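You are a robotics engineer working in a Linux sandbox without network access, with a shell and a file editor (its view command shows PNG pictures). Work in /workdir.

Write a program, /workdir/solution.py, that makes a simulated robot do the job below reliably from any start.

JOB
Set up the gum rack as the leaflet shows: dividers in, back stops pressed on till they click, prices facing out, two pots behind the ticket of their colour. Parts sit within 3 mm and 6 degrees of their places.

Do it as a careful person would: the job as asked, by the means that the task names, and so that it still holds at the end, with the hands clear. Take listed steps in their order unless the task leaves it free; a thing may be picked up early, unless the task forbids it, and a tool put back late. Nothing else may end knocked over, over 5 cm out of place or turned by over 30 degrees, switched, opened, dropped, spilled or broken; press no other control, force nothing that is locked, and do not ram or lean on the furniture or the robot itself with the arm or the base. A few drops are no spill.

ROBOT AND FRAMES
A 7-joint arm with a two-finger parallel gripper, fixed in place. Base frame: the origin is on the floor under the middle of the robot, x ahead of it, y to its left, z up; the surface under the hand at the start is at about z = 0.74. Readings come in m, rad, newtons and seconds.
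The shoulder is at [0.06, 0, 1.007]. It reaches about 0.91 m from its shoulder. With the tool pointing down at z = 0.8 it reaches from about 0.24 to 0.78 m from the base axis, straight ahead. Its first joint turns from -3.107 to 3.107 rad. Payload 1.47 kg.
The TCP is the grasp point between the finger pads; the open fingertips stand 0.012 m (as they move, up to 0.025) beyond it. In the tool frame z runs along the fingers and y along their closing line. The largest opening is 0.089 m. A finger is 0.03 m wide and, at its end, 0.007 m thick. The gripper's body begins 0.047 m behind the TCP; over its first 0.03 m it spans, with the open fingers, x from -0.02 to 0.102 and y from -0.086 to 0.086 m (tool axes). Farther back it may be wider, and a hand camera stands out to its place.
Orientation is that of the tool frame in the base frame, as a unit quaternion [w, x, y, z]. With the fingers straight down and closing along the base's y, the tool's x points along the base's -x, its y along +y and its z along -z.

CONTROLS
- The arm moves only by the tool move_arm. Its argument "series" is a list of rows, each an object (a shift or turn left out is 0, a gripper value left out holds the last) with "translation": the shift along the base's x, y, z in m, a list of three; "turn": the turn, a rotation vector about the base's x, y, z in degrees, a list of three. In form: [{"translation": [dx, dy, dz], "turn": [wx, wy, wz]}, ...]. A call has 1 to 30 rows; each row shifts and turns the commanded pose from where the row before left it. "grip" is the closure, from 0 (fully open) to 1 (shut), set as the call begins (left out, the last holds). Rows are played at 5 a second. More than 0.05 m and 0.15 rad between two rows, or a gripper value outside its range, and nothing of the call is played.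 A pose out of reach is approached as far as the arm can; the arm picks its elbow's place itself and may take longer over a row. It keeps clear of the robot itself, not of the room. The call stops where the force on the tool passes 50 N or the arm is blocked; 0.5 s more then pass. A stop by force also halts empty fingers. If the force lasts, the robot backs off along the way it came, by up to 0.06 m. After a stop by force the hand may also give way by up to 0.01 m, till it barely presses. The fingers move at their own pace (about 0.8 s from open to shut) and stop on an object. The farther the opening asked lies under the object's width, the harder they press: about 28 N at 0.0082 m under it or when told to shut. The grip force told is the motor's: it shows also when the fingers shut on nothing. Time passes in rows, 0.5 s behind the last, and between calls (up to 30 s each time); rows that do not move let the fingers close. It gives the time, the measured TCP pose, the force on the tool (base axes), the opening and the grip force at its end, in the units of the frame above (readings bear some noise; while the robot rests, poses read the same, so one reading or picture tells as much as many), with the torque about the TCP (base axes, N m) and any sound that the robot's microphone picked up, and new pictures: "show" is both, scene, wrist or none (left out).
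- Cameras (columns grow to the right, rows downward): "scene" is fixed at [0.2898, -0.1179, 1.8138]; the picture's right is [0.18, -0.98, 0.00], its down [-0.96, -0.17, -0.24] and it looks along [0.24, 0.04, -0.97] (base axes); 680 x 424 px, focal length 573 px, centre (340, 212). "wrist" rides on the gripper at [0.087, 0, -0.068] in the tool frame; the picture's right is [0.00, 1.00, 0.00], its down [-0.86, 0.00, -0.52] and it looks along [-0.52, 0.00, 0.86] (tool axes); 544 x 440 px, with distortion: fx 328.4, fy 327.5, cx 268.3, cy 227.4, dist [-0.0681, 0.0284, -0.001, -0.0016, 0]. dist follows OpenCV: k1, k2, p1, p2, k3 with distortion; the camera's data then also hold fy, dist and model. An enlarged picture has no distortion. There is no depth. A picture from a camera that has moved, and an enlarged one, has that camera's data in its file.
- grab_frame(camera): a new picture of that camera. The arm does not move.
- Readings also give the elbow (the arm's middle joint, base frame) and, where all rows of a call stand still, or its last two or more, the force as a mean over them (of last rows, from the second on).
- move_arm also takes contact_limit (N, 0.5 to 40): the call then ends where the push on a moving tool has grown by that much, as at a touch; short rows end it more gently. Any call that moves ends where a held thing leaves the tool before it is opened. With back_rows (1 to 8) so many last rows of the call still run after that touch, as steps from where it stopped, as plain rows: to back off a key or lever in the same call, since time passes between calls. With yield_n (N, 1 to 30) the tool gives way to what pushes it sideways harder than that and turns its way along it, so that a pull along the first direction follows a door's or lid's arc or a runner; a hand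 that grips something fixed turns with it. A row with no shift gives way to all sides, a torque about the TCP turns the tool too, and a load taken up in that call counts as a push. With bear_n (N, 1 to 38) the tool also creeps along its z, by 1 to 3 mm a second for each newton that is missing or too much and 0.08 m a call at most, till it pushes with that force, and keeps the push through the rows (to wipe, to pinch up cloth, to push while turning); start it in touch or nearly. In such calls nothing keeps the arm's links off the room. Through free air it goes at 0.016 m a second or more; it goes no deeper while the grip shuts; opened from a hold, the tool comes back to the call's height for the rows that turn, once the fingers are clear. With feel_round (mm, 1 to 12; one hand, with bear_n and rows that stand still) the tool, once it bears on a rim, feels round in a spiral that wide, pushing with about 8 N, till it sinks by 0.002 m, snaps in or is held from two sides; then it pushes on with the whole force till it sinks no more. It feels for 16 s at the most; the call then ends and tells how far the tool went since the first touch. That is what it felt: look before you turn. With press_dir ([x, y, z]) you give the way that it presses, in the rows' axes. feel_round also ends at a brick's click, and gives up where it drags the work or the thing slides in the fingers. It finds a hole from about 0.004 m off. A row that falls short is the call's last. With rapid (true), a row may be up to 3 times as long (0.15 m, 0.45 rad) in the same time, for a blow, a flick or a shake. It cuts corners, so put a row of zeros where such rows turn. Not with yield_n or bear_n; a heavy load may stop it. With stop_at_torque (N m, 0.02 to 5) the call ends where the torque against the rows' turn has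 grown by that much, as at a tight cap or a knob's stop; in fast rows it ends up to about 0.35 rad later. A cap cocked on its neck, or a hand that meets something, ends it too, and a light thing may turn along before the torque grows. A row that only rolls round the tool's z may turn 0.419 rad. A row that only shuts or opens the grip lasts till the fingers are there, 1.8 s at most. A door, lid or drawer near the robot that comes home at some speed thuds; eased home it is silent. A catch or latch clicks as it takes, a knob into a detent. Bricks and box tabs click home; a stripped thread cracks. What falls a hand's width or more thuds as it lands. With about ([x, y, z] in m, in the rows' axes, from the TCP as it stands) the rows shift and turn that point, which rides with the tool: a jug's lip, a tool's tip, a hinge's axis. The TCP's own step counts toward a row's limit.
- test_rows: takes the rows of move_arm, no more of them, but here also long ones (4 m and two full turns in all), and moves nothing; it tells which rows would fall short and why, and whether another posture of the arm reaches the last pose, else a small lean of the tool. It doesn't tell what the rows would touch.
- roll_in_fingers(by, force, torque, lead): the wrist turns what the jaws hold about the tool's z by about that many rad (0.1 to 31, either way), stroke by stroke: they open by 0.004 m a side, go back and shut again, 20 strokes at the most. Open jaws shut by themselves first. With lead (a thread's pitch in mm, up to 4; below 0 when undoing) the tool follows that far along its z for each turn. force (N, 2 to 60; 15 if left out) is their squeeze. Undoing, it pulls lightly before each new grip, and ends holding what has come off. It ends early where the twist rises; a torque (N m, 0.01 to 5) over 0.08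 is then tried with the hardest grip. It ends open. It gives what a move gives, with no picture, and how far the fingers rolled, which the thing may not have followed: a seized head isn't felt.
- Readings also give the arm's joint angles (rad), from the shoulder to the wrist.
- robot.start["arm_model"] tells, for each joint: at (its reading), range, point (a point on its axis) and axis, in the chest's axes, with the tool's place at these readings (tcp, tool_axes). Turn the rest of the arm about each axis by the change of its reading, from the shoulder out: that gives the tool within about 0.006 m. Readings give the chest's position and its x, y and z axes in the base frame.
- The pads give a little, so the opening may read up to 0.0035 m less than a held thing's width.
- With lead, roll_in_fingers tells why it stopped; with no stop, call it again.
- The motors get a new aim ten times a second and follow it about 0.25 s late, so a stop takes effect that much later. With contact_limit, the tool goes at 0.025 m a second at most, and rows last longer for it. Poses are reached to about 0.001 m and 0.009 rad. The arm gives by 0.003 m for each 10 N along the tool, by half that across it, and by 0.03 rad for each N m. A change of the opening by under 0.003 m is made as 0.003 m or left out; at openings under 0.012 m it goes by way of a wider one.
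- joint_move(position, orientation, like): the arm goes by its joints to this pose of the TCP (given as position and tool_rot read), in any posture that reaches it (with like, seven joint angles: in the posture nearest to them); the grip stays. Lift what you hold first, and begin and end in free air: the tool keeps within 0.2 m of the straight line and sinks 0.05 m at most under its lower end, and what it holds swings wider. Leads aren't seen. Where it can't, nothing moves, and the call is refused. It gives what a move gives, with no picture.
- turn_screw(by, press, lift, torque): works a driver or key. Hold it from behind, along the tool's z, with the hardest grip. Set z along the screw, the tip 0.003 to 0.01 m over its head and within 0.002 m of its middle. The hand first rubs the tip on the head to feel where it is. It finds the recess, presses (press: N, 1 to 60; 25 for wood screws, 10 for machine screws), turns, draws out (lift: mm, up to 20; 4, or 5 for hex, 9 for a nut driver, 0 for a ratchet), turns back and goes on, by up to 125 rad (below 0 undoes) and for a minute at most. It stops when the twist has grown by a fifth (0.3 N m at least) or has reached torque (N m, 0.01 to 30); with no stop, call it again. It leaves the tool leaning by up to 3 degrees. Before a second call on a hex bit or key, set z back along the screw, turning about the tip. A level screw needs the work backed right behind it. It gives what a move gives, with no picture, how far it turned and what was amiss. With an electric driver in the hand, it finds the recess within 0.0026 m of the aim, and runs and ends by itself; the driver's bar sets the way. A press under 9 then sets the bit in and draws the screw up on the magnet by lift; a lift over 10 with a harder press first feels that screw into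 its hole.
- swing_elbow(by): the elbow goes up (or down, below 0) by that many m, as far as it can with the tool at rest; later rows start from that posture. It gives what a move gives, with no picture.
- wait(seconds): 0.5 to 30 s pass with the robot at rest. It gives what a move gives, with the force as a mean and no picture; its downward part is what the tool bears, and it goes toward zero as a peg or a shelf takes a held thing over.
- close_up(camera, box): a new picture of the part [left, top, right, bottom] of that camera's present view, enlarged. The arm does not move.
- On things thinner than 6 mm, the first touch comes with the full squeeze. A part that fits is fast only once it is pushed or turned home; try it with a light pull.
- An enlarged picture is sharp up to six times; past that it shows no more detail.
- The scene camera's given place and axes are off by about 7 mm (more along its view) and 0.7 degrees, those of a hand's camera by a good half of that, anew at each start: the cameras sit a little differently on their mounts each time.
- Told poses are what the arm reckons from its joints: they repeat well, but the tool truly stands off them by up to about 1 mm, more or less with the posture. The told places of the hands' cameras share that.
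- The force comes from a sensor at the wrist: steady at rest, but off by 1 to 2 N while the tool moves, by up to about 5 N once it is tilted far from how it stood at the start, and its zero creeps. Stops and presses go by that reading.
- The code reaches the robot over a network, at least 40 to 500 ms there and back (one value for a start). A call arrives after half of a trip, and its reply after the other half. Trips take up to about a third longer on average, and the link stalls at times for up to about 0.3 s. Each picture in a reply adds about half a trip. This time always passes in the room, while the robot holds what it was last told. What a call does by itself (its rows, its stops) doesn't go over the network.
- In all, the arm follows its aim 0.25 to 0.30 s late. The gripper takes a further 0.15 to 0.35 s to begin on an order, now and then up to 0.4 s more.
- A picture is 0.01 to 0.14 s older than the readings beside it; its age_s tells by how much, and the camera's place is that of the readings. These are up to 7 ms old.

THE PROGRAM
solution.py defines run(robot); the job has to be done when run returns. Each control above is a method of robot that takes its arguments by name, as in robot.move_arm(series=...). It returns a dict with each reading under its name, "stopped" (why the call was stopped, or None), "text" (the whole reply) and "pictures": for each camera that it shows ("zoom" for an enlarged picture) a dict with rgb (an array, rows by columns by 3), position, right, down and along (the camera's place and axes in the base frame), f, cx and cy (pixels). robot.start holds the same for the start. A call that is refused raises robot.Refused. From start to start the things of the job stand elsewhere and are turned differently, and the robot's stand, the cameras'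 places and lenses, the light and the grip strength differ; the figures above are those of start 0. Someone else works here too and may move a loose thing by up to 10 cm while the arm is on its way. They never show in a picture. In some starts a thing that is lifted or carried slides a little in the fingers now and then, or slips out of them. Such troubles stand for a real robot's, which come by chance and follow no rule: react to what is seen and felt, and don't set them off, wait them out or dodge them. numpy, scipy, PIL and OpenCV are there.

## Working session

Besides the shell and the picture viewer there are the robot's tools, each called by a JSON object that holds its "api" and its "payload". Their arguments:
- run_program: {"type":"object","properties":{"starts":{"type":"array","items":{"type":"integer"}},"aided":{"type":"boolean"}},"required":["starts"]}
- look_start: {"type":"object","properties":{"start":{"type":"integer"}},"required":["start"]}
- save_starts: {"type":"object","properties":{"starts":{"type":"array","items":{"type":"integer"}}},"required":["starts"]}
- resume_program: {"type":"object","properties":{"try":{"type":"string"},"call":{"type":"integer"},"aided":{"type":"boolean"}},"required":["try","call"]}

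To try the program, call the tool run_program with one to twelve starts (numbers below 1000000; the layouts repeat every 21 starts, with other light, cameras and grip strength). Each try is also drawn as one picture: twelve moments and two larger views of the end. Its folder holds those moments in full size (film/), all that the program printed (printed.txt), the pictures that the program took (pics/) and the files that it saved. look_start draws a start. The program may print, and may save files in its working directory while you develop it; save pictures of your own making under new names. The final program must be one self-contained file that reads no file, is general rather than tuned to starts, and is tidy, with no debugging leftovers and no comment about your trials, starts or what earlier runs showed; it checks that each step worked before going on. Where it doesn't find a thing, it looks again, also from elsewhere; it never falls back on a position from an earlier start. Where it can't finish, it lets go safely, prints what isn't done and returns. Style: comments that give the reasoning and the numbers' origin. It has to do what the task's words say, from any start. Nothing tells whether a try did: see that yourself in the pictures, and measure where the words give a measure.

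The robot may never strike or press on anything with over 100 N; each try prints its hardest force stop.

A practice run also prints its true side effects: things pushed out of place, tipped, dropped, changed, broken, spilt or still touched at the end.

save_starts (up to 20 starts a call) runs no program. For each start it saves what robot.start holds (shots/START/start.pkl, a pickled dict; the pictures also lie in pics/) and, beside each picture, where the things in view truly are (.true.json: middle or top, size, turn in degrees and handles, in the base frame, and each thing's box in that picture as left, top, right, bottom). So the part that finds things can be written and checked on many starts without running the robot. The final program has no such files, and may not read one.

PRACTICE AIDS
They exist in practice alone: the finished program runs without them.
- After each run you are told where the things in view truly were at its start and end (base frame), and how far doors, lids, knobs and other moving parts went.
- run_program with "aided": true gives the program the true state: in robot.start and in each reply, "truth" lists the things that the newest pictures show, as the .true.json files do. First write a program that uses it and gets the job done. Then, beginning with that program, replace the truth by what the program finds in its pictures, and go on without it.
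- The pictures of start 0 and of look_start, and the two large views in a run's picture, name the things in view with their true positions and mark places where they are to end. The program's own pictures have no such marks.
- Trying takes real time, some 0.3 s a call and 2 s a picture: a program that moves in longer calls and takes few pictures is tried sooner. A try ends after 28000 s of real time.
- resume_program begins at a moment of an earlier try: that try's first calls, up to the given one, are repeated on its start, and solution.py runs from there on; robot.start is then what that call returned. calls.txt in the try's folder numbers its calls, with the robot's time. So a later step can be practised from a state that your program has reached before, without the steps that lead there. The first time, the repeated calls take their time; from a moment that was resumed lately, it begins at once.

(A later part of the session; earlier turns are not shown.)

```bash
cd /workdir/dev && cat p1_shapes.py p2_vision.py
```

```text
"""Sets up the gum rack: dividers, back stops, price tickets, then two rows of pots.

The slots leave only 0.6 mm a side, less than the hand camera's mounting error and the
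arm's step. So the program calibrates the camera on the deck and the fingers, and before
each part goes in it measures the part in the fingers and the deck in the same picture.
Parts are found by their colours and then measured by laying their outlines on the edges.

Lengths are metres, except in the shapes, which are millimetres measured in close-ups.
"""
import contextlib
import copy
import functools
import itertools
from dataclasses import dataclass, replace

import cv2
import numpy as np
from numpy.linalg import inv, norm
from scipy.spatial import ConvexHull
from scipy.spatial.transform import Rotation

MM = 1e-3
DEG = np.pi / 180


class Trouble(Exception):
    """A step cannot be finished."""


# ---------------------------------------------------------------- poses (4 x 4 matrices)

def pose(place=(0, 0, 0), axes=np.eye(3)):
    result = np.eye(4)
    result[:3, :3], result[:3, 3] = axes, place
    return result


def twist(six):
    """The pose given by a shift and a rotation vector."""
    return pose(six[:3], cv2.Rodrigues(np.array(six[3:], float))[0])


def untwist(frame):
    return np.r_[frame[:3, 3], Rotation.from_matrix(frame[:3, :3]).as_rotvec()]


def flat(x, y, z=0.0, yaw=0.0):
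    return twist([x, y, z, 0, 0, yaw])


def tipped(x=0, y=0, z=0):
    """A turn given as a rotation vector in degrees."""
    return twist(np.array([0, 0, 0, x, y, z]) * DEG)


def raised(frame, height):
    return flat(0, 0, height) @ frame


def apply(frame, points):
    return np.asarray(points) @ frame[:3, :3].T + frame[:3, 3]


def unit(vectors):
    return vectors / np.maximum(norm(vectors, axis=-1, keepdims=True), 1e-12)


def wrap(angle):
    return (angle + np.pi) % (2 * np.pi) - np.pi


def yaw_of(frame):
    return np.arctan2(frame[1, 0], frame[0, 0])


def tilt_of(frame):
    """The angle between a frame's z and the upright."""
    return np.arccos(np.clip(frame[2, 2], -1, 1))


def apart(one, other):
    """Level distance between two poses."""
    return norm(one[:2, 3] - other[:2, 3])


def hand(place, heading, lean=0.0):
    """Tool pose, fingers down, camera towards `heading`; `lean` swings the tips that way."""
    return flat(*place, heading) @ twist([0, 0, 0, np.pi, 0, 0]) @ twist([0, 0, 0, 0, lean, 0])


# ---------------------------------------------------------------- shapes

OTHER, TABLE, DARK, WHITE, WOOD, ORANGE, MINT, PEACH, BLUEBERRY, UNSEEN = range(10)
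FLAVOURS = {MINT: "mint", PEACH: "peach", BLUEBERRY: "blueberry"}


class Piece:
    """Points along edges, each with the edge's way and the normals of its two faces."""

    def __init__(self, edges, colour=OTHER, corners=None, planes=None, radius=0.0):
        self.colour, self.corners, self.planes, self.radius = colour, corners, planes, radius
        rows = []
        for start, end, left, right in edges:
            count = int(np.clip(norm(end - start) / (1.5 * MM), 3, 50))
            rows += [(start + (end - start) * (i + 0.5) / count, unit(end - start), left, right)
                     for i in range(count)]
        self.points, self.ways, self.left, self.right = np.array(rows).transpose(1, 0, 2)

    def moved(self, frame):
        new, axes = copy.copy(self), frame[:3, :3].T
        new.points = apply(frame, self.points)
        new.ways, new.left, new.right = self.ways @ axes, self.left @ axes, self.right @ axes
        if self.corners is not None:
            new.corners, new.planes = apply(frame, self.corners), self.planes @ inv(frame)
        return new

    def hides(self, points, eye, margin):
        """Which of the lines from the points to the eye pass through this piece."""
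        if self.planes is None:
            return np.zeros(len(points), bool)
        normals = self.planes[:, :3].T
        rate = (eye - points) @ normals
        cut = (self.radius + margin - points @ normals - self.planes[:, 3]) / (rate + 1e-12)
        enter = np.where(rate < 0, cut, 0).max(axis=1, initial=0)
        return enter < np.where(rate >= 0, cut, 1).min(axis=1, initial=1)


def solid(corners, colour, radius=0.0):
    """The convex body round the corners, grown by `radius` (which rounds its edges)."""
    corners = np.array(corners, float) * MM
    hull = ConvexHull(corners)
    normals, edges = hull.equations[:, :3], []
    for face, neighbours in enumerate(hull.neighbors):
        for k, other in enumerate(neighbours):
            if other > face and normals[face] @ normals[other] < 0.99999:
                edges.append((*corners[np.delete(hull.simplices[face], k)],
                              normals[face], normals[other]))
    return Piece(edges, colour, corners, np.unique(hull.equations.round(7), axis=0), radius * MM)


def block(xs, ys, zs, colour, radius=0.0):
    spans = [(min(span) + radius, max(span) - radius) for span in (xs, ys, zs)]
    return solid(list(itertools.product(*spans)), colour, radius)


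def turned(profile, colour):
    """A round body from (radius, height) pairs."""
    angles = np.arange(0, 360, 10) * DEG
    return solid([(r * np.cos(a), r * np.sin(a), z) for r, z in profile for a in angles], colour)


def drawn(path, normal=(0, 0, 1)):
    """A line on a face, such as the rim of a slot."""
    path, normal = np.array(path, float) * MM, np.array(normal, float)
    return Piece([(a, b, normal, -normal) for a, b in zip(path, path[1:])])


def rim(x, half, y_from, y_to, z, closed=True):
    path = [(x - half, y_from, z), (x - half, y_to, z), (x + half, y_to, z), (x + half, y_from, z)]
    return drawn(path + path[:1] * closed)


def moved(shape, frame):
    return [piece.moved(frame) for piece in shape]


def bodies(shape):
    """The pieces that are not mere lines."""
    return [piece for piece in shape if piece.corners is not None]


def corners_of(shape):
    return np.vstack([piece.corners for piece in bodies(shape)])


def middle_of(shape):
    """The middle of the box round a shape."""
    corners = corners_of(shape)
    return (corners.min(axis=0) + corners.max(axis=0)) / 2


def heights(shape, frame):
    """The z of a shape's lowest and of its highest point."""
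    spans = [apply(frame, piece.corners)[:, 2] + sign * piece.radius
             for piece in bodies(shape) for sign in (-1, 1)]
    return min(map(np.min, spans)), max(map(np.max, spans))


def gap(shape, points):
    """About how near the points come to the shape; below 0 if one is inside."""
    return min((points @ piece.planes[:, :3].T + piece.planes[:, 3]).max(axis=1).min(initial=1)
               - piece.radius for piece in bodies(shape))


def edge_points(shape, spacing):
    """Points along a shape's edges, thinned out to about this spacing."""
    points = np.vstack([piece.points for piece in bodies(shape)])
    return points[np.unique((points / spacing).round(), axis=0, return_index=True)[1]]


class Clutter:
    """What stands on the table, for telling how much room a move leaves."""

    def __init__(self, pieces):
        self.pieces, self.points = pieces, edge_points(pieces, 3 * MM)

    def room(self, shape, frame):
        return min(gap(shape, apply(inv(frame), self.points)),
                   gap(self.pieces, apply(frame, corners_of(shape))))


# Every shape has its origin in the middle of its underside. The deck's front is towards -y.
LANES = (-62, 0, 62)
NOTCHES = (-93, -31, 31, 93)
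FLOOR, STUD_TOP, RAIL_TOP = 10, 18, 24.1
SEAT = 11.3                 # the height at which parts come to rest on the deck, by touch
DECK = ([block((-103.9, 103.9), (-96.45, 96.45), (0, FLOOR), DARK),
         block((-103.9, 103.9), (-96.45, -72.7), (FLOOR, RAIL_TOP), DARK),
         block((-103.9, 103.9), (77.6, 96.45), (FLOOR, RAIL_TOP), DARK)]
        + [block((x - 3.95, x + 3.95), (46.6, 64.45), (FLOOR, STUD_TOP), WHITE) for x in LANES]
        + [rim(x, 23.7, -90.1, -84.95, RAIL_TOP) for x in LANES]
        + [rim(x, 2.6, *ys, RAIL_TOP, closed=False)
           for x in NOTCHES for ys in ((-72.7, -81.3), (77.6, 86.25))])

# Flat parts lie along x, and the fingers close on them along y.
DIVIDER = [solid([(side * x, y, z) for side in (-1, 1) for y in (-1.7, 1.7)
                  for x, z in [(82.65, 0.3)] + [(71.15 + 11.5 * np.cos(a), 32.2 + 11.5 * np.sin(a))
                                                for a in np.linspace(0, np.pi / 2, 5)]],
                 WHITE, 0.3)]
BACK_STOP = ([block((-22, 22), (-20.5, -15.55), (0, 62), ORANGE, 1.5),
              block((-21.9, 21.9), (-15.55, 20.4), (0, 11), ORANGE, 0.3),
              rim(0, 4.6, -7, 12, 11)]
             + [solid([(side * x, y, z) for x in (17.7, 20.5)
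                       for y, z in ((-15.55, 11), (14.2, 11), (-15.55, 35.7))], ORANGE)
                for side in (-1, 1)])
TICKETS = {colour: [block((-23, 23), (-2, 2), (0, 48), colour, 0.8)]   # price towards -y
           for colour in (*FLAVOURS, OTHER)}
POTS = {colour: [turned([(23.5, 0), (25.2, 2), (25.2, 10)], WHITE),
                 turned([(25.35, 10), (25.35, 49)], colour),
                 turned([(25.2, 49), (25.2, 52.3), (23, 55.8), (17.3, 64)], WHITE),
                 turned([(17.3, 64), (17.3, 79.4), (16.3, 80.4)], colour)] for colour in FLAVOURS}

LABEL_HALF, LABEL_FOOT, LABEL_TOP = 20, 17, 45                         # a ticket's price label

# The wooden stands in which dividers and tickets come, and their slots (12 mm deep).
DIVIDER_STAND = [block((-92.2, 92.2), (-67.2, 67.2), (0, 22.4), WOOD, 0.5)]
DIVIDER_SLOTS = [flat(0, y * MM, 10 * MM) for y in (-51, -17, 17, 51)]
TICKET_STAND = [block((-35, 35), (-70, 70), (0, 22.3), WOOD, 0.5)]
TICKET_SLOTS = [flat(0, y * MM, 10 * MM) for y in (-48, 0, 48)]

# The leaflet: an A3 card that leans back by 30 degrees, origin in the middle of its foot.
# All under and behind it counts as solid.
LEAFLET_LEAN = 30 * DEG
LEAFLET = [solid([(x, y, z) for x in (-210, 210)
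                  for y, z in ((0, 0), (150, 260), (300, 260), (300, 0))], WHITE)]


def finger_reach(opening):
    """How far the tips stand beyond the TCP: the linkage swings them along an arc."""
    return 24.2 * MM - 2.6 * (opening - 18 * MM) ** 2


def finger_shape(opening):
    """Fingers, their thicker roots and the knuckles, in the tool frame, a little too large."""
    gap, tip = opening / 2 / MM, finger_reach(opening) / MM
    return [block((-depth, depth), (side * inner, side * outer), (tip - back, tip - front), DARK)
            for side in (-1, 1)
            for depth, inner, outer, front, back in ((16, gap, gap + 6.5, 0, 45),
                                                     (14, gap, gap + 12, 16, 45),
                                                     (21, gap - 3, gap + 22, 35, 75))]


# The tip and the outer edge of each shut finger, on the side that faces the camera.
SHUT_FINGERS = [drawn([(15, side * y, z) for y, z in path], (1, 0, 0))
                for side in (-1, 1) for path in (((1.5, 23.4), (5.6, 23.4)), ((6, 22.4), (6, 9)))]
# The gripper's body, its camera and the arm's last link, as the robot's description bounds them.
HAND_BODY = [block((-25, 25), (-86, 86), (-77, -47), DARK),
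             block((0, 105), (-35, 35), (-125, -47), DARK),
             solid([(50 * np.cos(a), 50 * np.sin(a), z)
                    for a in np.arange(0, 360, 30) * DEG for z in (-77, -300)], DARK)]


# ---------------------------------------------------------------- pictures

# Pictures are scaled until the blue table top has this colour, which undoes light and cast.
TABLE_COLOUR = np.array([100.0, 130.0, 160.0])
# Label: ranges of hue (degrees), saturation and value after that scaling. Later ones win.
COLOURS = {TABLE: ((195, 225), (0.24, 0.53), (0.2, 2)),
           WHITE: ((0, 360), (0, 0.2), (0.45, 2)),
           DARK: ((0, 360), (0, 0.26), (0, 0.43)),
           WOOD: ((24, 50), (0.18, 0.56), (0.15, 2)),
           ORANGE: ((5, 29), (0.48, 1), (0.15, 2)),
           MINT: ((90, 176), (0.33, 1), (0.12, 2)),
           PEACH: ((312, 359), (0.27, 1), (0.2, 2)),
           BLUEBERRY: ((208, 240), (0.53, 1), (0.2, 2))}


def table_gain(rgb):
    """The factors that give the table its set colour; None if too little of it shows."""
    hue, saturation, _ = cv2.split(cv2.cvtColor(rgb.astype(np.float32), cv2.COLOR_RGB2HSV))
    table = (hue > 185) & (hue < 235) & (saturation > 0.22) & (saturation < 0.55)
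    if table.mean() < 0.08:
        return None
    pixels = rgb[table]
    lit = pixels[pixels[:, 2] >= np.percentile(pixels[:, 2], 30)]
    return TABLE_COLOUR / np.median(lit, axis=0)


class View:
    """A picture of the hand camera, with the tool's pose and opening when it was taken."""

    def __init__(self, picture, tool, opening, mount, gain, load=()):
        self.tool, self.opening, self.camera = tool, opening, tool @ mount
        self.focal = np.array([picture["f"], picture.get("fy") or picture["f"]])
        self.middle = np.array([picture["cx"], picture["cy"]])
        self.lens = picture.get("dist")
        rgb = picture["rgb"].astype(np.float32)
        self.size = np.array(rgb.shape[1::-1])
        # The root evens out the noise, so that edges on the black deck count as well.
        self.tones = cv2.GaussianBlur(np.sqrt(rgb * gain.astype(np.float32) + 4), (0, 0), 0.7)
        hsv = cv2.cvtColor(np.maximum(self.tones ** 2 - 4, 0) / 255, cv2.COLOR_RGB2HSV)
        self.labels = np.zeros(rgb.shape[:2], np.uint8)
        for label, ranges in COLOURS.items():
            low, high = np.array(ranges, float).T
            self.labels[cv2.inRange(hsv, low, high) > 0] = label
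        # What is in the way in front of the camera, in the tool frame, and where that shows.
        self.in_hand = finger_shape(opening) + list(load)
        self.blanked = self.blank(self.labels, moved(self.in_hand, tool))
        self.rgb, self.picture, self.gain = picture["rgb"], picture, gain  #DBG

    @property
    def eye(self):
        return self.camera[:3, 3]

    def pixels(self, points):
        """Where points given in the camera's frame show."""
        ray = np.clip(points[..., :2] / np.maximum(points[..., 2:], 1e-3), -1.5, 1.5)
        if self.lens is not None:
            k1, k2, p1, p2, k3 = self.lens
            x, y = ray[..., 0], ray[..., 1]
            r = x * x + y * y
            scale = 1 + r * (k1 + r * (k2 + r * k3))
            ray = np.stack([x * scale + 2 * p1 * x * y + p2 * (r + 2 * x * x),
                            y * scale + p1 * (r + 2 * y * y) + 2 * p2 * x * y], axis=-1)
        return ray * self.focal + self.middle

    def blank(self, labels, shape):
        """A copy of the labels with UNSEEN wherever a shape in the base frame shows."""
        labels, to_camera = labels.copy(), inv(self.camera)
        for piece in bodies(shape):
            points = apply(to_camera, np.vstack([piece.corners, piece.points]))
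            points = points[points[:, 2] > 0.01]
            if len(points):
                hull = cv2.convexHull(self.pixels(points).round().astype(np.int32))
< truncated lines 355-415 >
...    across[((view.pixels(apply(place, points + 1e-4 * out)) - spots) * across).sum(axis=1) < 0] *= -1
        self.scale = view.focal[0] / np.median(apply(place, points)[:, 2])      # pixels a metre
        self.reach = np.clip(slack * self.scale, 2, 40)
        steps = np.arange(-np.ceil(self.reach) - 3, np.ceil(self.reach) + 3.1, 0.5)
        lines = spots[:, None] + steps[:, None] * across[:, None]
        tones = np.mean([sample(view.tones, lines + k * along[:, None], cv2.INTER_CUBIC)
                         for k in range(-2, 3)], axis=0)
        slope = norm(tones[:, 6:-4] - tones[:, 4:-6], axis=2)
        # An edge with the piece's colour inside and another outside is the likelier one.
        own = sample(view.labels, lines, cv2.INTER_NEAREST) == colours[:, None]
        likely = np.where(colours[:, None] == OTHER, 1, 0.25 + 0.75 * (own[:, :-10] & ~own[:, 10:]))
        steps = steps[5:-5]
        peaks = (slope[:, 1:-1] >= slope[:, :-2]) & (slope[:, 1:-1] > slope[:, 2:])
        worth = peaks * (slope * likely * np.exp(-0.5 * (steps / self.reach) ** 2))[:, 1:-1]
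        best, rows = worth.argmax(axis=1) + 1, np.arange(len(points))
        before, top, after = (slope[rows, best + k] for k in (-1, 0, 1))
        offset = steps[best] + 0.25 * (before - after) / np.minimum(before - 2 * top + after, -1e-9)
        self.clear = (top > 0.25) & (worth.max(axis=1) > 0)       # 0.25: above the grain
        self.edges = spots + np.where(self.clear, offset, 0)[:, None] * across
        self.across = across

    def misses(self, x):
        spots = self.view.pixels(apply(self.place(x), self.points))
        return ((spots - self.edges) * self.across).sum(axis=1)

    def agreement(self, x):
        """The share of the outline that lies on an edge; 0 if next to none is in view."""
        near = np.abs(self.misses(x)) < max(1.0, 0.3 * MM * self.scale)
        return (near & self.clear).mean() if len(near) >= 20 else 0.0


def fit(sights, spread, slack):
    """The unknowns (expected to be 0, give or take `spread`) that lay the outlines on the
    edges. The search narrows from `slack` down to 0.3 mm."""
    spread = np.array(spread, float)
    x, free = np.zeros(len(spread)), np.eye(len(spread))
    for reach in np.geomspace(slack, 0.3 * MM, 6):
        for sight in sights:
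            sight.match(x, reach)
        for _ in range(3):
            normal, pull = free.copy(), -x / spread
            for sight in sights:
                miss = sight.misses(x)
                rates = np.array([sight.misses(x + 1e-5 * step) - miss for step in free]).T
                rates *= spread / 1e-5
                # Neighbouring points err together, so each counts as if 1.2 pixels unsure.
                weight = sight.clear / (1 + (miss / max(0.5, sight.reach / 4)) ** 2) / 1.2 ** 2
                normal += rates.T @ (rates * weight[:, None])
                pull -= rates.T @ (miss * weight)
            x = x + np.linalg.solve(normal, pull) * spread
    return x


def measure(views, shape, guess, spread, slack, covers=(), about=None):
    """Refines a shape's pose and returns it with its agreement. `spread` tells how far it
    may shift and turn in the frame `about`, by default its own. All is in the base frame."""
    about = guess if about is None else about
    lowest = heights(shape, guess)[0]       # what it merely stands on cannot hide it
    covers = [piece for piece in bodies(covers) if piece.corners[:, 2].max() > lowest + 3 * MM]
    shape, sights = moved(shape, inv(about) @ guess), []
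    for view in views:
        start = inv(view.camera) @ about
        sights.append(Sight(view, shape, lambda x, start=start: start @ twist(x),
                            moved(moved(view.in_hand, view.tool) + covers, inv(about))))
    x = fit(sights, spread, slack)
    counts = np.array([len(sight.points) for sight in sights]) + 1e-9
    agreement = np.average([sight.agreement(x) for sight in sights], weights=counts)
    dbg_fit(sights, x, agreement)  #DBG
    return about @ twist(x) @ inv(about) @ guess, agreement


# ---------------------------------------------------------------- finding by colours

class Plan:
    """A view's colour labels thrown on to the table plane, as if seen straight down."""

    def __init__(self, view, level, middle=None, half=0.5, cell=2 * MM, ignoring=()):
        self.eye, self.level, self.cell = view.eye, level, cell
        self.corner = (view.eye[:2] if middle is None else np.asarray(middle)) - half
        ticks = np.arange(0, 2 * half, cell)
        xs, ys = np.meshgrid(self.corner[0] + ticks, self.corner[1] + ticks)
        self.labels = view.labels_at(np.dstack([xs, ys, np.full_like(xs, level)]), ignoring)

    def cells(self, points):
        """Where points above the table show in the plan."""
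        stretch = (self.eye[2] - self.level) / np.maximum(self.eye[2] - points[..., 2:], 0.02)
        return (self.eye[:2] + (points[..., :2] - self.eye[:2]) * stretch - self.corner) / self.cell

    def place(self, cell, height):
        """The x, y of the point at this height over the table that shows in the cell."""
        shrink = 1 - height / (self.eye[2] - self.level)
        return self.eye[:2] + (self.corner + np.asarray(cell) * self.cell - self.eye[:2]) * shrink

    def slide(self, shape, frame, reach):
        """Paints the shape and slides it by up to `reach`: (best score, pose there).
        Each colour scores where it is painted and counts against it just round that."""
        pieces = sorted(bodies(shape), key=lambda piece: (piece.corners @ frame[2, :3]).max())
        outlines = [self.cells(apply(frame, piece.corners)) for piece in pieces]
        low = np.floor(np.vstack(outlines).min(axis=0)).astype(int) - 5
        size = np.ceil(np.vstack(outlines).max(axis=0)).astype(int) + 6 - low
        if size.max() > 600:
            return -1.0, frame
        painted = np.full(size[::-1], UNSEEN, np.uint8)
        for piece, outline in zip(pieces, outlines):
            hull = cv2.convexHull(((outline - low) * 16).round().astype(np.int32))
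            cv2.fillConvexPoly(painted, hull, piece.colour, shift=4)
        reach = int(np.ceil(reach / self.cell))
        window = cv2.warpAffine(self.labels, np.c_[np.eye(2), reach - low], tuple(size + 2 * reach),
                                flags=cv2.INTER_NEAREST, borderValue=UNSEEN)
        score = total = 0.0
        for colour in set(np.unique(painted)) - {OTHER, UNSEEN}:
            own = (painted == colour).astype(np.float32)
            ring = cv2.dilate(own, np.ones((7, 7), np.uint8)) * (1 - own) * (painted != OTHER)
            share = np.sqrt(own.sum())          # so that small marks like the studs count too
            seen = ((window == colour) + 0.4 * (window == UNSEEN)).astype(np.float32)
            kernel = (own / own.sum() - 0.7 * ring / max(ring.sum(), 1)).astype(np.float32)
            score, total = score + share * cv2.matchTemplate(seen, kernel, cv2.TM_CCORR), total + share
        _, best, _, spot = cv2.minMaxLoc(score / total)
        height = apply(frame, np.vstack([p.corners for p in pieces]).mean(axis=0))[2] - self.level
        shift = self.place(np.array(spot) - reach, height) - self.place((0, 0), height)
        return best, flat(*shift) @ frame

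    def refine(self, shape, frame, turns, reach):
        """(score, pose) near `frame`, for each of the few best turns about the upright.
        Squarish things look much alike from several sides, so the edges decide later."""
        def spun(start, angle):
            return flat(*start[:3, 3], angle) @ pose(axes=start[:3, :3])

        tried = [self.slide(shape, spun(frame, angle), reach) for angle in turns]
        scores = np.array([score for score, _ in tried])
        peaks = (scores >= np.roll(scores, 1)) & (scores >= np.roll(scores, -1)) & (scores > 0.6 * scores.max())
        found = []
        for score, frame in sorted(itertools.compress(tried, peaks), key=lambda item: -item[0])[:4]:
            for step in (4 * DEG, 1.5 * DEG) if score > 0.2 and len(turns) > 1 else ():
                score, frame = max((self.slide(shape, spun(frame, k * step), 8 * MM) for k in range(-2, 3)),
                                   key=lambda item: item[0])
            found.append((score, frame))
        return found

    def find(self, shape, colour, size, height, turns):
        """(score, pose) wherever a shape may be. It is about `size` across, and its main
        `colour` is centred `height` over the table."""
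        width = int(size / self.cell) | 1
        density = cv2.GaussianBlur((self.labels == colour).astype(np.float32), (0, 0), width / 4)
        found = []
        for _ in range(14):
            _, peak, _, spot = cv2.minMaxLoc(density)
            if peak < 0.22:
                break
            cv2.circle(density, spot, int(0.8 * width), 0, -1)
            found += self.refine(shape, flat(*self.place(spot, height), self.level), turns, 0.45 * size)
        return [item for item in found if item[0] > 0.35]

    def patches(self, colour, bridge):
        """The x, y of each patch of a colour on the table, after bridging gaps such as print.
        The least area is that of a ticket seen edge on."""
        kernel = np.ones((int(bridge / self.cell) | 1,) * 2, np.uint8)
        mask = cv2.morphologyEx((self.labels == colour).astype(np.uint8), cv2.MORPH_CLOSE, kernel)
        table = cv2.morphologyEx((self.labels == TABLE).astype(np.uint8), cv2.MORPH_OPEN,
                                 np.ones((5, 5)))
        if not table.any():
            return []
        self.labels[mask > 0] = colour
        top = cv2.convexHull(cv2.findNonZero(table))
        _, _, stats, middles = cv2.connectedComponentsWithStats(mask)
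        return [self.corner + middle * self.cell
                for area, middle in zip(stats[1:, cv2.CC_STAT_AREA], middles[1:])
                if area * self.cell ** 2 > 150 * MM ** 2
                and cv2.pointPolygonTest(top, tuple(middle), False) > 0]


def crossing(plans, points):
    """Where the lines from the plans' eyes through the points come nearest to each other,
    and by how much they miss. A slight pull towards the points copes with parallel lines."""
    across = [np.eye(3) * 1.001 - np.outer(*[unit(point - plan.eye)] * 2)
              for plan, point in zip(plans, points)]
    place = np.linalg.solve(sum(across), sum(a @ point for a, point in zip(across, points)))
    return place, np.mean([norm(a @ (place - point)) for a, point in zip(across, points)])


# Ways to lie, 20 to 30 degrees apart; they include lying on each side of a box.
ATTITUDES = [tipped(z=yaw) @ tipped(y=pitch) @ tipped(x=roll) for yaw in range(0, 360, 20)
             for pitch in range(-90, 91, 30) for roll in range(0, 360 if abs(pitch) < 90 else 1, 30)]


def attitudes(plans, shape, centre):
    """The likeliest (score, pose) of a shape that lies anyhow with its middle near `centre`."""
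    middle, corners = middle_of(shape), corners_of(shape)

    def tried(turn, centre, reach):
        slid = [plan.slide(shape, pose(centre) @ turn @ pose(-middle), reach) for plan in plans]
        centre, miss = crossing(plans, [apply(frame, middle) for _, frame in slid])
        sunk = plans[0].level - centre[2] - apply(turn, corners - middle)[:, 2].min()
        return np.mean([score for score, _ in slid]) - 15 * miss - 10 * max(0, sunk), turn, centre

    # Turns that give the same set of corners look the same, and are tried once.
    turns = {np.sort((apply(turn, corners - middle) @ (1, 2.7, 7.3) / MM).round()).tobytes(): turn
             for turn in ATTITUDES}
    found = []
    for best in sorted((tried(turn, centre, 24 * MM) for turn in turns.values()),
                       key=lambda item: -item[0])[:10]:
        for angle in (8, 8, 4, 2):
            for step in np.vstack([np.eye(3), -np.eye(3)]) * angle:
                best = max(best, tried(tipped(*step) @ best[1], best[2], 8 * MM),
                           key=lambda item: item[0])
        found.append((best[0], pose(best[2]) @ best[1] @ pose(-middle)))
    return found


def distinct(scored, spacing):
    """Of (score, pose) pairs closer together than `spacing`, only the best."""
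    kept = []
    for item in sorted(scored, key=lambda item: -item[0]):
        if all(apart(item[1], other[1]) > spacing for other in kept):
            kept.append(item)
    return kept


def find_leaflet(views, level):
    """The leaflet's pose (y away from the robot) and the length of foot that was seen.
    Its foot is the longest straight border between a large white patch and the table."""
    border = []
    for view in views:
        plan = Plan(view, level)
        white = cv2.morphologyEx((plan.labels == WHITE).astype(np.uint8), cv2.MORPH_CLOSE, np.ones((5, 5)))
        white = cv2.morphologyEx(white, cv2.MORPH_OPEN, np.ones((5, 5)))
        _, patches, stats, _ = cv2.connectedComponentsWithStats(white)
        large = (white > 0) & (stats[patches, cv2.CC_STAT_AREA] * plan.cell ** 2 > 0.008)
        inner = cv2.erode(large.astype(np.uint8), np.ones((3, 3))) > 0
        by_table = cv2.dilate((plan.labels == TABLE).astype(np.uint8), np.ones((7, 7))) > 0
        rows, columns = np.nonzero(large & ~inner & by_table)
        border.append(plan.corner + np.c_[columns, rows] * plan.cell)
    border = np.vstack(border)
    border = border[norm(border, axis=1) < 1.2]
    best = np.zeros((0, 2))
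    for first, second in np.random.default_rng(0).choice(border, (400, 2)) if len(border) else []:
        normal = unit((second - first)[::-1] * (1, -1))
        if norm(second - first) > 0.08 and abs(normal @ unit(first + second)) > 0.6:
            on_line = border[np.abs((border - first) @ normal) < 5 * MM]
            best = max(best, on_line, key=len)
    if len(best) < 50:
        return None, 0.0
    middle = best.mean(axis=0)
    way = np.linalg.svd(best - middle, full_matrices=False)[2][0]
    way *= np.sign(way[0] * middle[1] - way[1] * middle[0])
    low, high = np.percentile((best - middle) @ way, (0.5, 99.5))
    return flat(*(middle + way * (low + high) / 2), level, np.arctan2(way[1], way[0])), high - low


def read_lanes(view, leaflet):
    """The flavours from left to right in the leaflet's last panel, the rack from above."""
    across, up = np.meshgrid(np.arange(0.1, 0.22, MM), np.arange(0.01, 0.11, MM))
    labels = view.labels_at(apply(leaflet, np.stack(
        [across, up * np.sin(LEAFLET_LEAN), up * np.cos(LEAFLET_LEAN)], axis=-1)))
    # Each flavour has two drawn caps of about 140 square mm; lanes are drawn 27 mm apart.
    if any((labels == colour).sum() < 120 for colour in FLAVOURS):
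        return None
    places = {colour: np.median(across[labels == colour]) for colour in FLAVOURS}
    order = sorted(places, key=places.get)
    gaps = np.diff([places[colour] for colour in order])
    return order if (np.abs(gaps - 27 * MM) < 7 * MM).all() else None
```

```bash
cd /workdir/dev && cat p3_arm.py p4_parts.py
```

```text
# ---------------------------------------------------------------- the arm

# The arm's aim moves on a grid: millimetres, and 0.009 rad about each base axis.
GRID = np.array([MM, MM, MM, 0.009, 0.009, 0.009])
ROW_SHIFT, ROW_TURN = 0.04, 0.14            # a little under the limits of a row
STILL = np.zeros(6)
FULL_OPENING = 0.089
TOUCH = 5                                   # N; clear of the 2 N that moving adds to the reading
HEADROOM = 0.105                            # the filled rack is 92 mm high
HAND_POINTS = edge_points(finger_shape(0.04) + HAND_BODY, 15 * MM)
HAND_CORNERS = corners_of(finger_shape(0.02) + HAND_BODY)


class Slipped(Trouble):
    """The held part has left the fingers."""


def heading_of(tool):
    return np.arctan2(tool[1, 1], tool[0, 1]) + np.pi / 2


def lean_of(tool):
    return np.pi - tilt_of(tool)


def step_between(start, end):
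    """The shift and the turn, in base axes, that take one pose to another."""
    return np.r_[end[:3, 3] - start[:3, 3],
                 Rotation.from_matrix(end[:3, :3] @ start[:3, :3].T).as_rotvec()]


def stepped(start, step):
    return pose(start[:3, 3]) @ twist(step) @ pose(axes=start[:3, :3])


def shortfall(have, want):
    """A cost that grows from 0 to 1 as a margin shrinks from what is wanted to nothing."""
    return max(0.0, 1 - have / want) ** 2


def easiest(options, strain):
    """Of (cost, option) pairs the least sum of cost and strain, and the option that has it."""
    best, chosen = np.inf, None
    for cost, option in sorted(options, key=lambda pair: pair[0]):
        if cost >= best:
            break
        total = cost + strain(option)
        if total < best:
            best, chosen = total, option
    return best, chosen


class Arm:
    """Moves, pictures, and what the arm can reach without touching the leaflet."""

    def __init__(self, robot):
        self.robot, self.model = robot, robot.start["arm_model"]
        self.sounds = ""
        self.note(robot.start)
        picture = robot.start["pictures"]["wrist"]
        axes = Rotation.from_matrix(np.transpose([picture[k] for k in ("right", "down", "along")]))
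        self.mount = inv(self.tool) @ pose(picture["position"], axes.as_matrix())
        self.gain = np.ones(3)
        self.chest = np.array(robot.start["chest position"])
        shoulder, elbow, wrist = (np.array(self.model["point"][i]) for i in (1, 3, 5))
        self.shoulder = self.chest + shoulder
        self.span = norm(elbow - shoulder) + norm(wrist - elbow)
        self.wrist = np.array(self.model["tool_axes"]) @ (wrist - self.model["tcp"])
        self.level = 0.74               # the table; calibration refines it
        self.headroom = HEADROOM
        self.leaflet = None
        self.load = []                  # the pieces of the held part, in the tool frame
        self.load_width = 0.0

    def note(self, reply):
        self.tool = pose(reply["position"],
                         Rotation.from_quat(np.roll(reply["tool_rot"], -1)).as_matrix())
        self.joints, self.opening = np.array(reply["joint angles"]), reply["gripper_width"]
        self.stopped = reply.get("stopped")
        self.sounds += str(reply.get("heard", ""))
        dbg_reply(self, reply)  #DBG

    def look(self, zoom=1.0, at=None):
        """A picture of the hand camera, enlarged round the point `at`."""
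        if zoom == 1:
            reply = self.robot.grab_frame(camera="wrist")
        else:
            wide = self.robot.start["pictures"]["wrist"]
            size = np.array(wide["rgb"].shape[1::-1])
            point = apply(inv(self.tool @ self.mount), at)
            spot = point[:2] / point[2] * wide["f"] + (wide["cx"], wide["cy"])
            corner = np.clip(spot - size / zoom / 2, 0, size - size / zoom)
            box = np.r_[corner, corner + size / zoom]
            reply = self.robot.close_up(camera="wrist", box=box.tolist())
        picture = reply["pictures"]["wrist" if zoom == 1 else "zoom"]
        dbg_truth(reply)  #DBG
        gain = table_gain(picture["rgb"])
        self.gain = self.gain if gain is None else gain
        return View(picture, self.tool, self.opening, self.mount, self.gain, self.load)

    # ---- reach

    def azimuth(self, place):
        return np.arctan2(place[1] - self.shoulder[1], place[0] - self.shoulder[0])

    def spare_reach(self, tool):
        """The wrist lies behind the TCP, and beside the tool's axis towards the shoulder."""
        x, y, z = apply(inv(tool), self.shoulder)
        return self.span - np.hypot(np.hypot(x, y) - norm(self.wrist[:2]), z - self.wrist[2])

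    def outlook(self, azimuth):
        """From here the camera looks straight down on a strip from 0.26 to 0.88 m out."""
        return flat(*self.shoulder[:2], self.level, azimuth) @ hand((0.5, 0, 0.36), 0, 34 * DEG)

    def drawn_in(self, tool, by):
        angle = self.azimuth(tool[:3, 3])
        return flat(-by * np.cos(angle), -by * np.sin(angle)) @ tool

    def within_reach(self, tool, spare=9 * MM):
        for _ in range(3):
            tool = self.drawn_in(tool, max(0.0, spare - self.spare_reach(tool)))
        return tool

    def links(self, joints):
        """The tool's pose at these joint angles, a point on each joint, and its axis."""
        model, chain, points, axes = self.model, pose(self.chest), [], []
        for point, axis, change in zip(np.array(model["point"]), unit(np.array(model["axis"])),
                                       joints - model["at"]):
            points.append(apply(chain, point))
            axes.append(chain[:3, :3] @ axis)
            chain = chain @ twist([*point, *(axis * change)]) @ pose(-point)
        tool = chain @ pose(model["tcp"], np.transpose(model["tool_axes"]))
        return tool, np.array(points), np.array(axes)

    def posture(self, tool):
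        """The joint angles for this pose with the elbow on top; None if there are none."""
        if self.spare_reach(tool) < 6 * MM:
            return None
        azimuth = self.azimuth(tool[:3, 3])
        joints = np.array([azimuth, 0.2, 0, 1.6, 0, 1.3, wrap(azimuth - heading_of(tool))])
        for _ in range(30):
            now, points, axes = self.links(joints)
            miss = step_between(now, tool)
            if norm(miss) < 2e-3:
                joints[6] = wrap(joints[6])
                return joints
            rates = np.hstack([np.cross(axes, now[:3, 3] - points), axes]).T
            rates[:, 2] = 0
            change = rates.T @ np.linalg.solve(rates @ rates.T + 1e-5 * np.eye(6), miss)
            joints += change / max(1, np.abs(change).max() / 0.4)
        return None

    def clearance(self, tool, load=None):
        """How far hand and load stay from the leaflet."""
        if self.leaflet is None:
            return 1.0
        corners = [piece.corners for piece in bodies(self.load if load is None else load)]
        return gap(LEAFLET, apply(inv(self.leaflet) @ tool, np.vstack([HAND_POINTS] + corners)))

    def strain(self, tool, load=None):
        """0 for an easy pose, about 1 for each margin that is nearly used up, else infinite."""
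        room = self.clearance(tool, load)
        joints = self.posture(tool) if room > 3 * MM else None
        if joints is None:
            return np.inf
        limits = np.array(self.model["range"])
        slack = np.minimum(joints - limits[:, 0], limits[:, 1] - joints)
        # The wrist is 50 mm thick, and a straight one (sixth joint at 0) turns unsteadily.
        if slack.min() < 0.1 or joints[5] < 0.15 or \
                self.links(joints)[1][5, 2] < self.level + HEADROOM + 0.05:
            return np.inf
        return (shortfall(room, 0.03) + shortfall(self.spare_reach(tool), 0.035)
                + shortfall(slack[6], 0.8) + shortfall(joints[5], 0.5))

    # ---- moves

    def play(self, steps, **options):
        rows = [{"translation": step[:3].tolist(), "turn": (step[3:] / DEG).tolist()}
                for step in steps]
        self.note(self.robot.move_arm(series=rows, **options))
        # A back stop held by its sides may settle 3 mm on to its ribs, but no part more.
        if self.load and ("left the tool" in str(self.stopped)
                          or self.opening < max(2 * MM, self.load_width - 5 * MM)):
            raise Slipped("it slipped out of the fingers")

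    def follow(self, path, pace=ROW_SHIFT, **options):
        """Goes straight from pose to pose, `pace` a row. False if the robot stopped it."""
        steps = []
        for start, end in zip([self.tool] + path, path):
            step = step_between(start, end)
            count = int(max(norm(step[:3]) / pace, norm(step[3:]) / ROW_TURN) + 0.99) or 1
            steps += [step / count] * count
        steps.append(STILL)
        for first in range(0, len(steps), 30):
            self.play(steps[first:first + 30], **options)
            if self.stopped:
                return False
        return True

    def creep(self, goal, pace=5 * MM):
        """Goes to `goal` slowly enough to stop at a touch. False if it did."""
        return self.follow([goal], pace, contact_limit=TOUCH)

    def grip(self, opening):
        self.play([STILL], grip=float(np.clip(1 - opening / FULL_OPENING, 0, 1)))

    def aloft(self, tool):
        """The pose, raised until hand and load clear all that stands on the table."""
        corners = np.vstack([HAND_CORNERS] + [piece.corners for piece in bodies(self.load)])
        lowest = apply(tool, corners)[:, 2].min()
        return self.within_reach(raised(tool, max(0.0, self.level + self.headroom - lowest)))

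    def travel(self, goal):
        """Up and across to above `goal`, turning the way that keeps the last joint in range."""
        start, end = self.aloft(self.tool), self.aloft(goal)
        joints = self.posture(end)
        if joints is None:
            raise Trouble("it is out of reach")
        # The heading is about the azimuth less the last joint's angle.
        turn = self.azimuth(end[:3, 3]) - self.azimuth(start[:3, 3]) - joints[6] + self.joints[6]
        turn += wrap(heading_of(end) - heading_of(start) - turn)
        first, last = (untwist(inv(hand(tool[:3, 3], heading_of(tool))) @ tool)
                       for tool in (start, end))
        count = int(max(norm(step_between(start, end)[:3]) / ROW_SHIFT,
                        (abs(turn) + norm(last - first)) / ROW_TURN)) + 1
        shares = np.arange(1, count) / count
        across = [hand(start[:3, 3] * (1 - t) + end[:3, 3] * t, heading_of(start) + turn * t)
                  @ twist(first * (1 - t) + last * t) for t in shares]
        wanted = min(0.025, self.clearance(start), self.clearance(end)) - MM
        for bow in np.arange(0, 0.25, 0.03):        # bow the way towards the robot if need be
            path = [self.aloft(self.drawn_in(tool, bow * np.sin(np.pi * t) ** 0.5))
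                    for tool, t in zip(across, shares)] + [end]
            if min(map(self.clearance, path)) >= wanted:
                break
        # A pose given twice is a pause, so that the lagging arm does not cut that corner.
        up = [start] * 2 if norm(step_between(self.tool, start)) > 2 * MM else []
        if not self.follow(up + path):
            raise Trouble(f"the arm was {self.stopped}")
        if (np.abs(step_between(self.tool, end)) > 3 * GRID).any():
            self.follow([end])

    def sit_up(self, tool):
        """Goes to a pose high in the air by the joints, with the elbow on top. In straight
        moves the elbow wanders sideways, and in time the arm would end up twisted."""
        joints = self.posture(tool)
        turn = np.roll(Rotation.from_matrix(tool[:3, :3]).as_quat(), 1)
        if joints is not None:
            with contextlib.suppress(self.robot.Refused):
                self.note(self.robot.joint_move(position=tool[:3, 3].tolist(),
                                                orientation=turn.tolist(), like=joints.tolist()))

    def go_and_look(self, tool, zoom=1.0, at=None):
        self.travel(tool)
        if abs(self.joints[2]) > 0.2 and not self.load:
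            self.sit_up(self.tool)
        return self.look(zoom, at)

    def view(self, target, distance=0.3, sides=(), zoom=1.0):
        """A picture with the point `target` a little above its middle, if possible taken
        well from one of the `sides` (level directions from the target)."""
        ray = self.mount[:3, :3] @ unit(np.array([0, -0.15, 1]))
        ahead = flat(*-(self.mount[:3, 3] + distance * ray))
        options = []
        for turn, lean in itertools.product(np.arange(-150, 151, 15) * DEG,
                                            np.arange(0, 61, 10) * DEG):
            tool = hand(target, self.azimuth(target) + turn, lean) @ ahead
            cost = 0.1 * abs(turn + self.joints[6]) + 0.1 * abs(turn) + lean * (0.5 + abs(turn))
            if len(sides):
                cost += 10 * max(0.0, 0.42 - max(-np.dot(sides, tool[:3, :3] @ ray)))
            options.append((cost, tool))
        _, tool = easiest(options, lambda tool: self.strain(self.aloft(tool))
                          + 20 * norm(step_between(tool, self.aloft(tool))))
        if tool is None:
            raise Trouble("it cannot be looked at")
        return self.go_and_look(tool, zoom, target)


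# ---------------------------------------------------------------- the parts

HALF_TURN = tipped(z=180)
ALL_ROUND = np.arange(0, 360, 12) * DEG
FIXED = 1e-5                    # the spread of what is known
WIDER = 14 * MM                 # the jaws open this much wider than the part
HOVER = 45 * MM                 # from this far back the hand makes straight for a part


@dataclass(eq=False)
class Sought:
    """A thing that stands on the table (see Plan.find). A stand has slots for a part."""
    name: str
    count: int
    shape: list
    colour: int
    size: float
    height: float
    turns: np.ndarray
    slots: list = ()
    part: list = ()


@dataclass
class Fit:
    """How a part's foot enters its place, in millimetres."""
    depth: float        # from this height over the place it can catch
    marks: list         # points that have to meet the place ...
    play: tuple         # ... within so much along x and y


@dataclass(eq=False)
class Goal:
    """A place for a part."""
    holder: Sought      # the deck or a stand; None for the bare table
    seat: np.ndarray    # an upright frame at the part's foot, in the holder's frame
    rest: np.ndarray    # the part's pose in that frame
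    fit: Fit = None


@dataclass(eq=False)
class Grip:
    """A way to hold a part."""
    tool: np.ndarray    # the tool's pose and ...
    pinch: np.ndarray   # ... the point between the pads, in the part's frame
    width: float
    roll: float         # by this much the part is rocked as the pads close
    seats: bool         # whether the part can go on the deck like this
    by_tips: bool       # whether only the fingers' very tips get hold

    @property
    def opening(self):
        """On the way in; the slant takes up room along some 50 mm of the fingers."""
        return min(self.width + WIDER + 0.05 * abs(self.roll), FULL_OPENING)


@dataclass(eq=False)
class Kind:
    """A kind of part."""
    name: str
    shape: list
    colour: int
    source: Sought      # the part itself, or the stand that it comes in
    twins: list         # the turns that leave it as it was
    fit: Fit
    grips: list


def grips(point, axis, width, leans=(1, 0), rolls=(0,), by_tips=False):
    """The grips from all round at a point (mm), closing along an axis of the part. Those
    within `leans` (degrees from straight above) can seat it."""
    across = {"x": tipped(z=90), "y": np.eye(4), "z": tipped(x=90)}[axis]
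    point, reach, found = np.array(point) * MM, finger_reach(width * MM), []
    for heading, lean in itertools.product((0, np.pi), range(-180, 180, 5)):
        turn = across @ hand((0, 0, 0), heading, lean * DEG)
        pad = (0, 0, reach - 10 * MM)
        if by_tips:     # the part lies flat, so the leading corner just skims the table
            pad = (14 * MM * np.sign(round(turn[1, 0] * turn[1, 2], 3)), 0, reach - 1.3 * MM)
        seats = leans[0] <= lean <= leans[1]
        found += [Grip(pose(point) @ turn @ inv(pose(pad)), point, width * MM, roll * DEG,
                       seats, by_tips) for roll in rolls]
    return found


def gripping(part, grip):
    """The tool's pose for taking a part. One that leans a little is set straight by the pads."""
    tool = part @ grip.tool
    slope = np.arcsin(tool[2, 1])
    if abs(slope) > 8 * DEG:
        return tool
    about = hand(apply(part, grip.pinch), heading_of(tool))
    return about @ twist([0, 0, 0, slope + grip.roll, 0, 0]) @ inv(about) @ tool


def backed(tool, by=HOVER):
    return tool @ flat(0, 0, -by)


def resting(shape, turn):
    """The pose in which the turned shape rests on the origin."""
    x, y, _ = apply(turn, middle_of(shape))
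    return flat(-x, -y, -heights(shape, turn)[0]) @ turn


def settled(shape, part):
    """The pose, turned about the part's middle until the nearest large face is down."""
    hull = ConvexHull(apply(part, corners_of(shape)))
    sides = hull.points[hull.simplices[:, 1:]] - hull.points[hull.simplices[:, :1]]
    areas = norm(np.cross(sides[:, 0], sides[:, 1]), axis=1) / 2
    normals = hull.equations[areas > 30 * MM ** 2, :3]
    turn = Rotation.align_vectors([(0, 0, -1)], [normals[normals[:, 2].argmin()]])[0].as_matrix()
    middle = apply(part, middle_of(shape))
    return pose(middle, turn) @ pose(-middle) @ part


THE_DECK = Sought("deck", 1, DECK, DARK, 0.2, 0.012, ALL_ROUND)
DIVIDERS = Sought("divider stand", 1, DIVIDER_STAND, WOOD, 0.15, 0.022, ALL_ROUND[:15],
                  DIVIDER_SLOTS, DIVIDER)
PRICES = Sought("ticket stand", 1, TICKET_STAND, WOOD, 0.09, 0.022, ALL_ROUND[:15],
                TICKET_SLOTS, TICKETS[OTHER])
STOPS = Sought("back stop", 3, BACK_STOP, ORANGE, 0.05, 0.03, ALL_ROUND)

# A flat part can rock by about 6 degrees in its stand, which gains 20 mm of reach. The grips
# that cannot seat a part are for picking it up when it lies on the table.
ROCKING = range(-6, 7, 2)
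A_DIVIDER = Kind(
    "divider", DIVIDER, WHITE, DIVIDERS, [np.eye(4), HALF_TURN],
    Fit(RAIL_TOP - SEAT, [(-83, 0, 0), (83, 0, 0)], (0.8, 0.6)),
    grips((0, 0, 32), "y", 4, (-10, 40), ROCKING) + grips((0, 0, 38), "y", 4, (25, 40), ROCKING)
    + grips((0, 0, 21.9), "z", 43.7, by_tips=True) + grips((50, 0, 21.9), "z", 43.7, by_tips=True))
A_STOP = Kind(
    "back stop", BACK_STOP, ORANGE, STOPS, [np.eye(4)],
    Fit(STUD_TOP - SEAT, [(0, -7, 0), (0, 12, 0)], (0.6, 0.55)),
    grips((0, -18, 48), "y", 5, (0, 10)) + grips((0, -18, 48), "x", 44)
    + [grip for pinch in (((0, -18, 53), "y", 5), ((-11, -18, 50), "y", 5), ((11, -18, 50), "y", 5),
                          ((0, -2, 19), "x", 44), ((0, -10, 12), "x", 44), ((0, 10, 5.5), "z", 11),
                          ((-11, -18, 31), "z", 62), ((11, -18, 31), "z", 62))
       for grip in grips(*pinch, rolls=range(-20, 21, 10))])
TICKET_GRIPS = (grips((0, 0, 36), "y", 4, (-10, 40), ROCKING)
                + grips((0, 0, 41), "y", 4, (25, 40), ROCKING)
                + [grip for x in (-9, 9) for z in (15, 34) for grip in grips((x, 0, z), "y", 4)]
                + grips((0, 0, 38), "x", 46, by_tips=True))
A_TICKET = {colour: Kind(f"{name} ticket", TICKETS[colour], colour, PRICES, [np.eye(4)],
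                         Fit(RAIL_TOP - SEAT, [(-23, 0, 0), (23, 0, 0)], (0.7, 0.6)), TICKET_GRIPS)
            for colour, name in FLAVOURS.items()}
POT_GRIPS = grips((0, 0, 75.5), "y", 34.6, (-10, 40)) + grips((0, 0, 32), "y", 50.5)
A_POT = {colour: Kind(f"{name} pot", POTS[colour], colour,
                      Sought(f"{name} pot", 2, POTS[colour], colour, 0.04, 0.06, [0]),
                      [tipped(z=angle) for angle in range(0, 360, 15)],
                      Fit(62, [(0, 0, 0), (0, 0, 50)], (1.0, 2.0)), POT_GRIPS)
         for colour, name in FLAVOURS.items()}
ALL_SOUGHT = [THE_DECK, DIVIDERS, PRICES, STOPS] + [kind.source for kind in A_POT.values()]
STAND_FIT = Fit(12.4, [(-22, 0, 0), (22, 0, 0)], (2.0, 0.6))


def is_flat(kind):
    return bool(kind.source.slots)


def is_ticket(kind):
    return kind.source is PRICES


def is_pot(kind):
    return kind in A_POT.values()


def steps_for(lanes):
    """(kind, goal) in the leaflet's order; `lanes` are the flavours from the left."""
    def step(kind, x, y, yaw=0):
        seat = flat(x * MM, y * MM, SEAT * MM, yaw * DEG)
        return kind, Goal(THE_DECK, seat, np.eye(4), kind.fit)

    pairs = list(zip(LANES, lanes))
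    # Pots are turned so that the fingers open across the lane, where there is room.
    return ([step(A_DIVIDER, x, 2.5, 90) for x in NOTCHES]
            + [step(A_STOP, x, 53) for x in LANES]
            + [step(A_TICKET[colour], x, -87.5) for x, colour in pairs]
            + [step(A_POT[colour], x, y, 90) for y in (6, -45.8) for x, colour in pairs])


def grid(xs, ys, zs):
    return np.array(list(itertools.product(xs, ys, zs))) * MM


def shows_colour(view, kind, part):
    """Whether the part's colour shows all along its top."""
    y = kind.grips[0].pinch[1] / MM
    top = heights(kind.shape, np.eye(4))[1] / MM
    labels = view.labels_at(apply(part, grid(range(-12, 13, 2), [y], [top - 1])))
    return (labels == kind.colour).sum() > 0.6 * (labels != UNSEEN).sum()


def right_way_round(views, kind, ticket, covers):
    """A ticket's outline looks alike in eight ways; its white label tells them apart. Returns
    the pose that suits the views best, or None if they show neither face."""
    middle, face = middle_of(kind.shape), grid(range(-21, 22, 2), [0], range(3, 46, 2))
    label = ((np.abs(face[:, 0]) < LABEL_HALF * MM)
             & (np.abs(2 * face[:, 2] / MM - LABEL_FOOT - LABEL_TOP) < LABEL_TOP - LABEL_FOOT))
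    scored = []
    for flip, angle in itertools.product((np.eye(4), HALF_TURN), (0, 180, 90, 270)):
        twin, right = ticket @ pose(middle) @ tipped(y=angle) @ flip @ pose(-middle), []
        for view in views:
            towards = unit(apply(inv(twin), view.eye) - middle)[1]
            points = apply(twin, face + (0, 2 * MM * np.sign(towards), 0))
            labels = view.labels_at(points)
            # In the shade the blue ticket is as dull as the table, and the label as dark as the deck.
            plain = np.isin(labels, [kind.colour] + [TABLE] * (kind.colour == BLUEBERRY))
            seen = (plain | np.isin(labels, (WHITE, DARK, WOOD))) & (abs(towards) > 0.15)
            for piece in covers:
                seen &= ~piece.hides(points + 4 * MM * unit(view.eye - points), view.eye, MM)
            right += list((plain != (label & (towards < 0)))[seen])
        # A plain back tells nothing of up and down, so then the pose stays as it was given.
        if len(right) > 100:
            scored.append((np.mean(right) + 0.05 * (angle == 0), twin))
    log("  ways", np.array([score for score, _ in scored]))  #DBG
    return max(scored, key=lambda item: item[0], default=(0, None))[1]
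```

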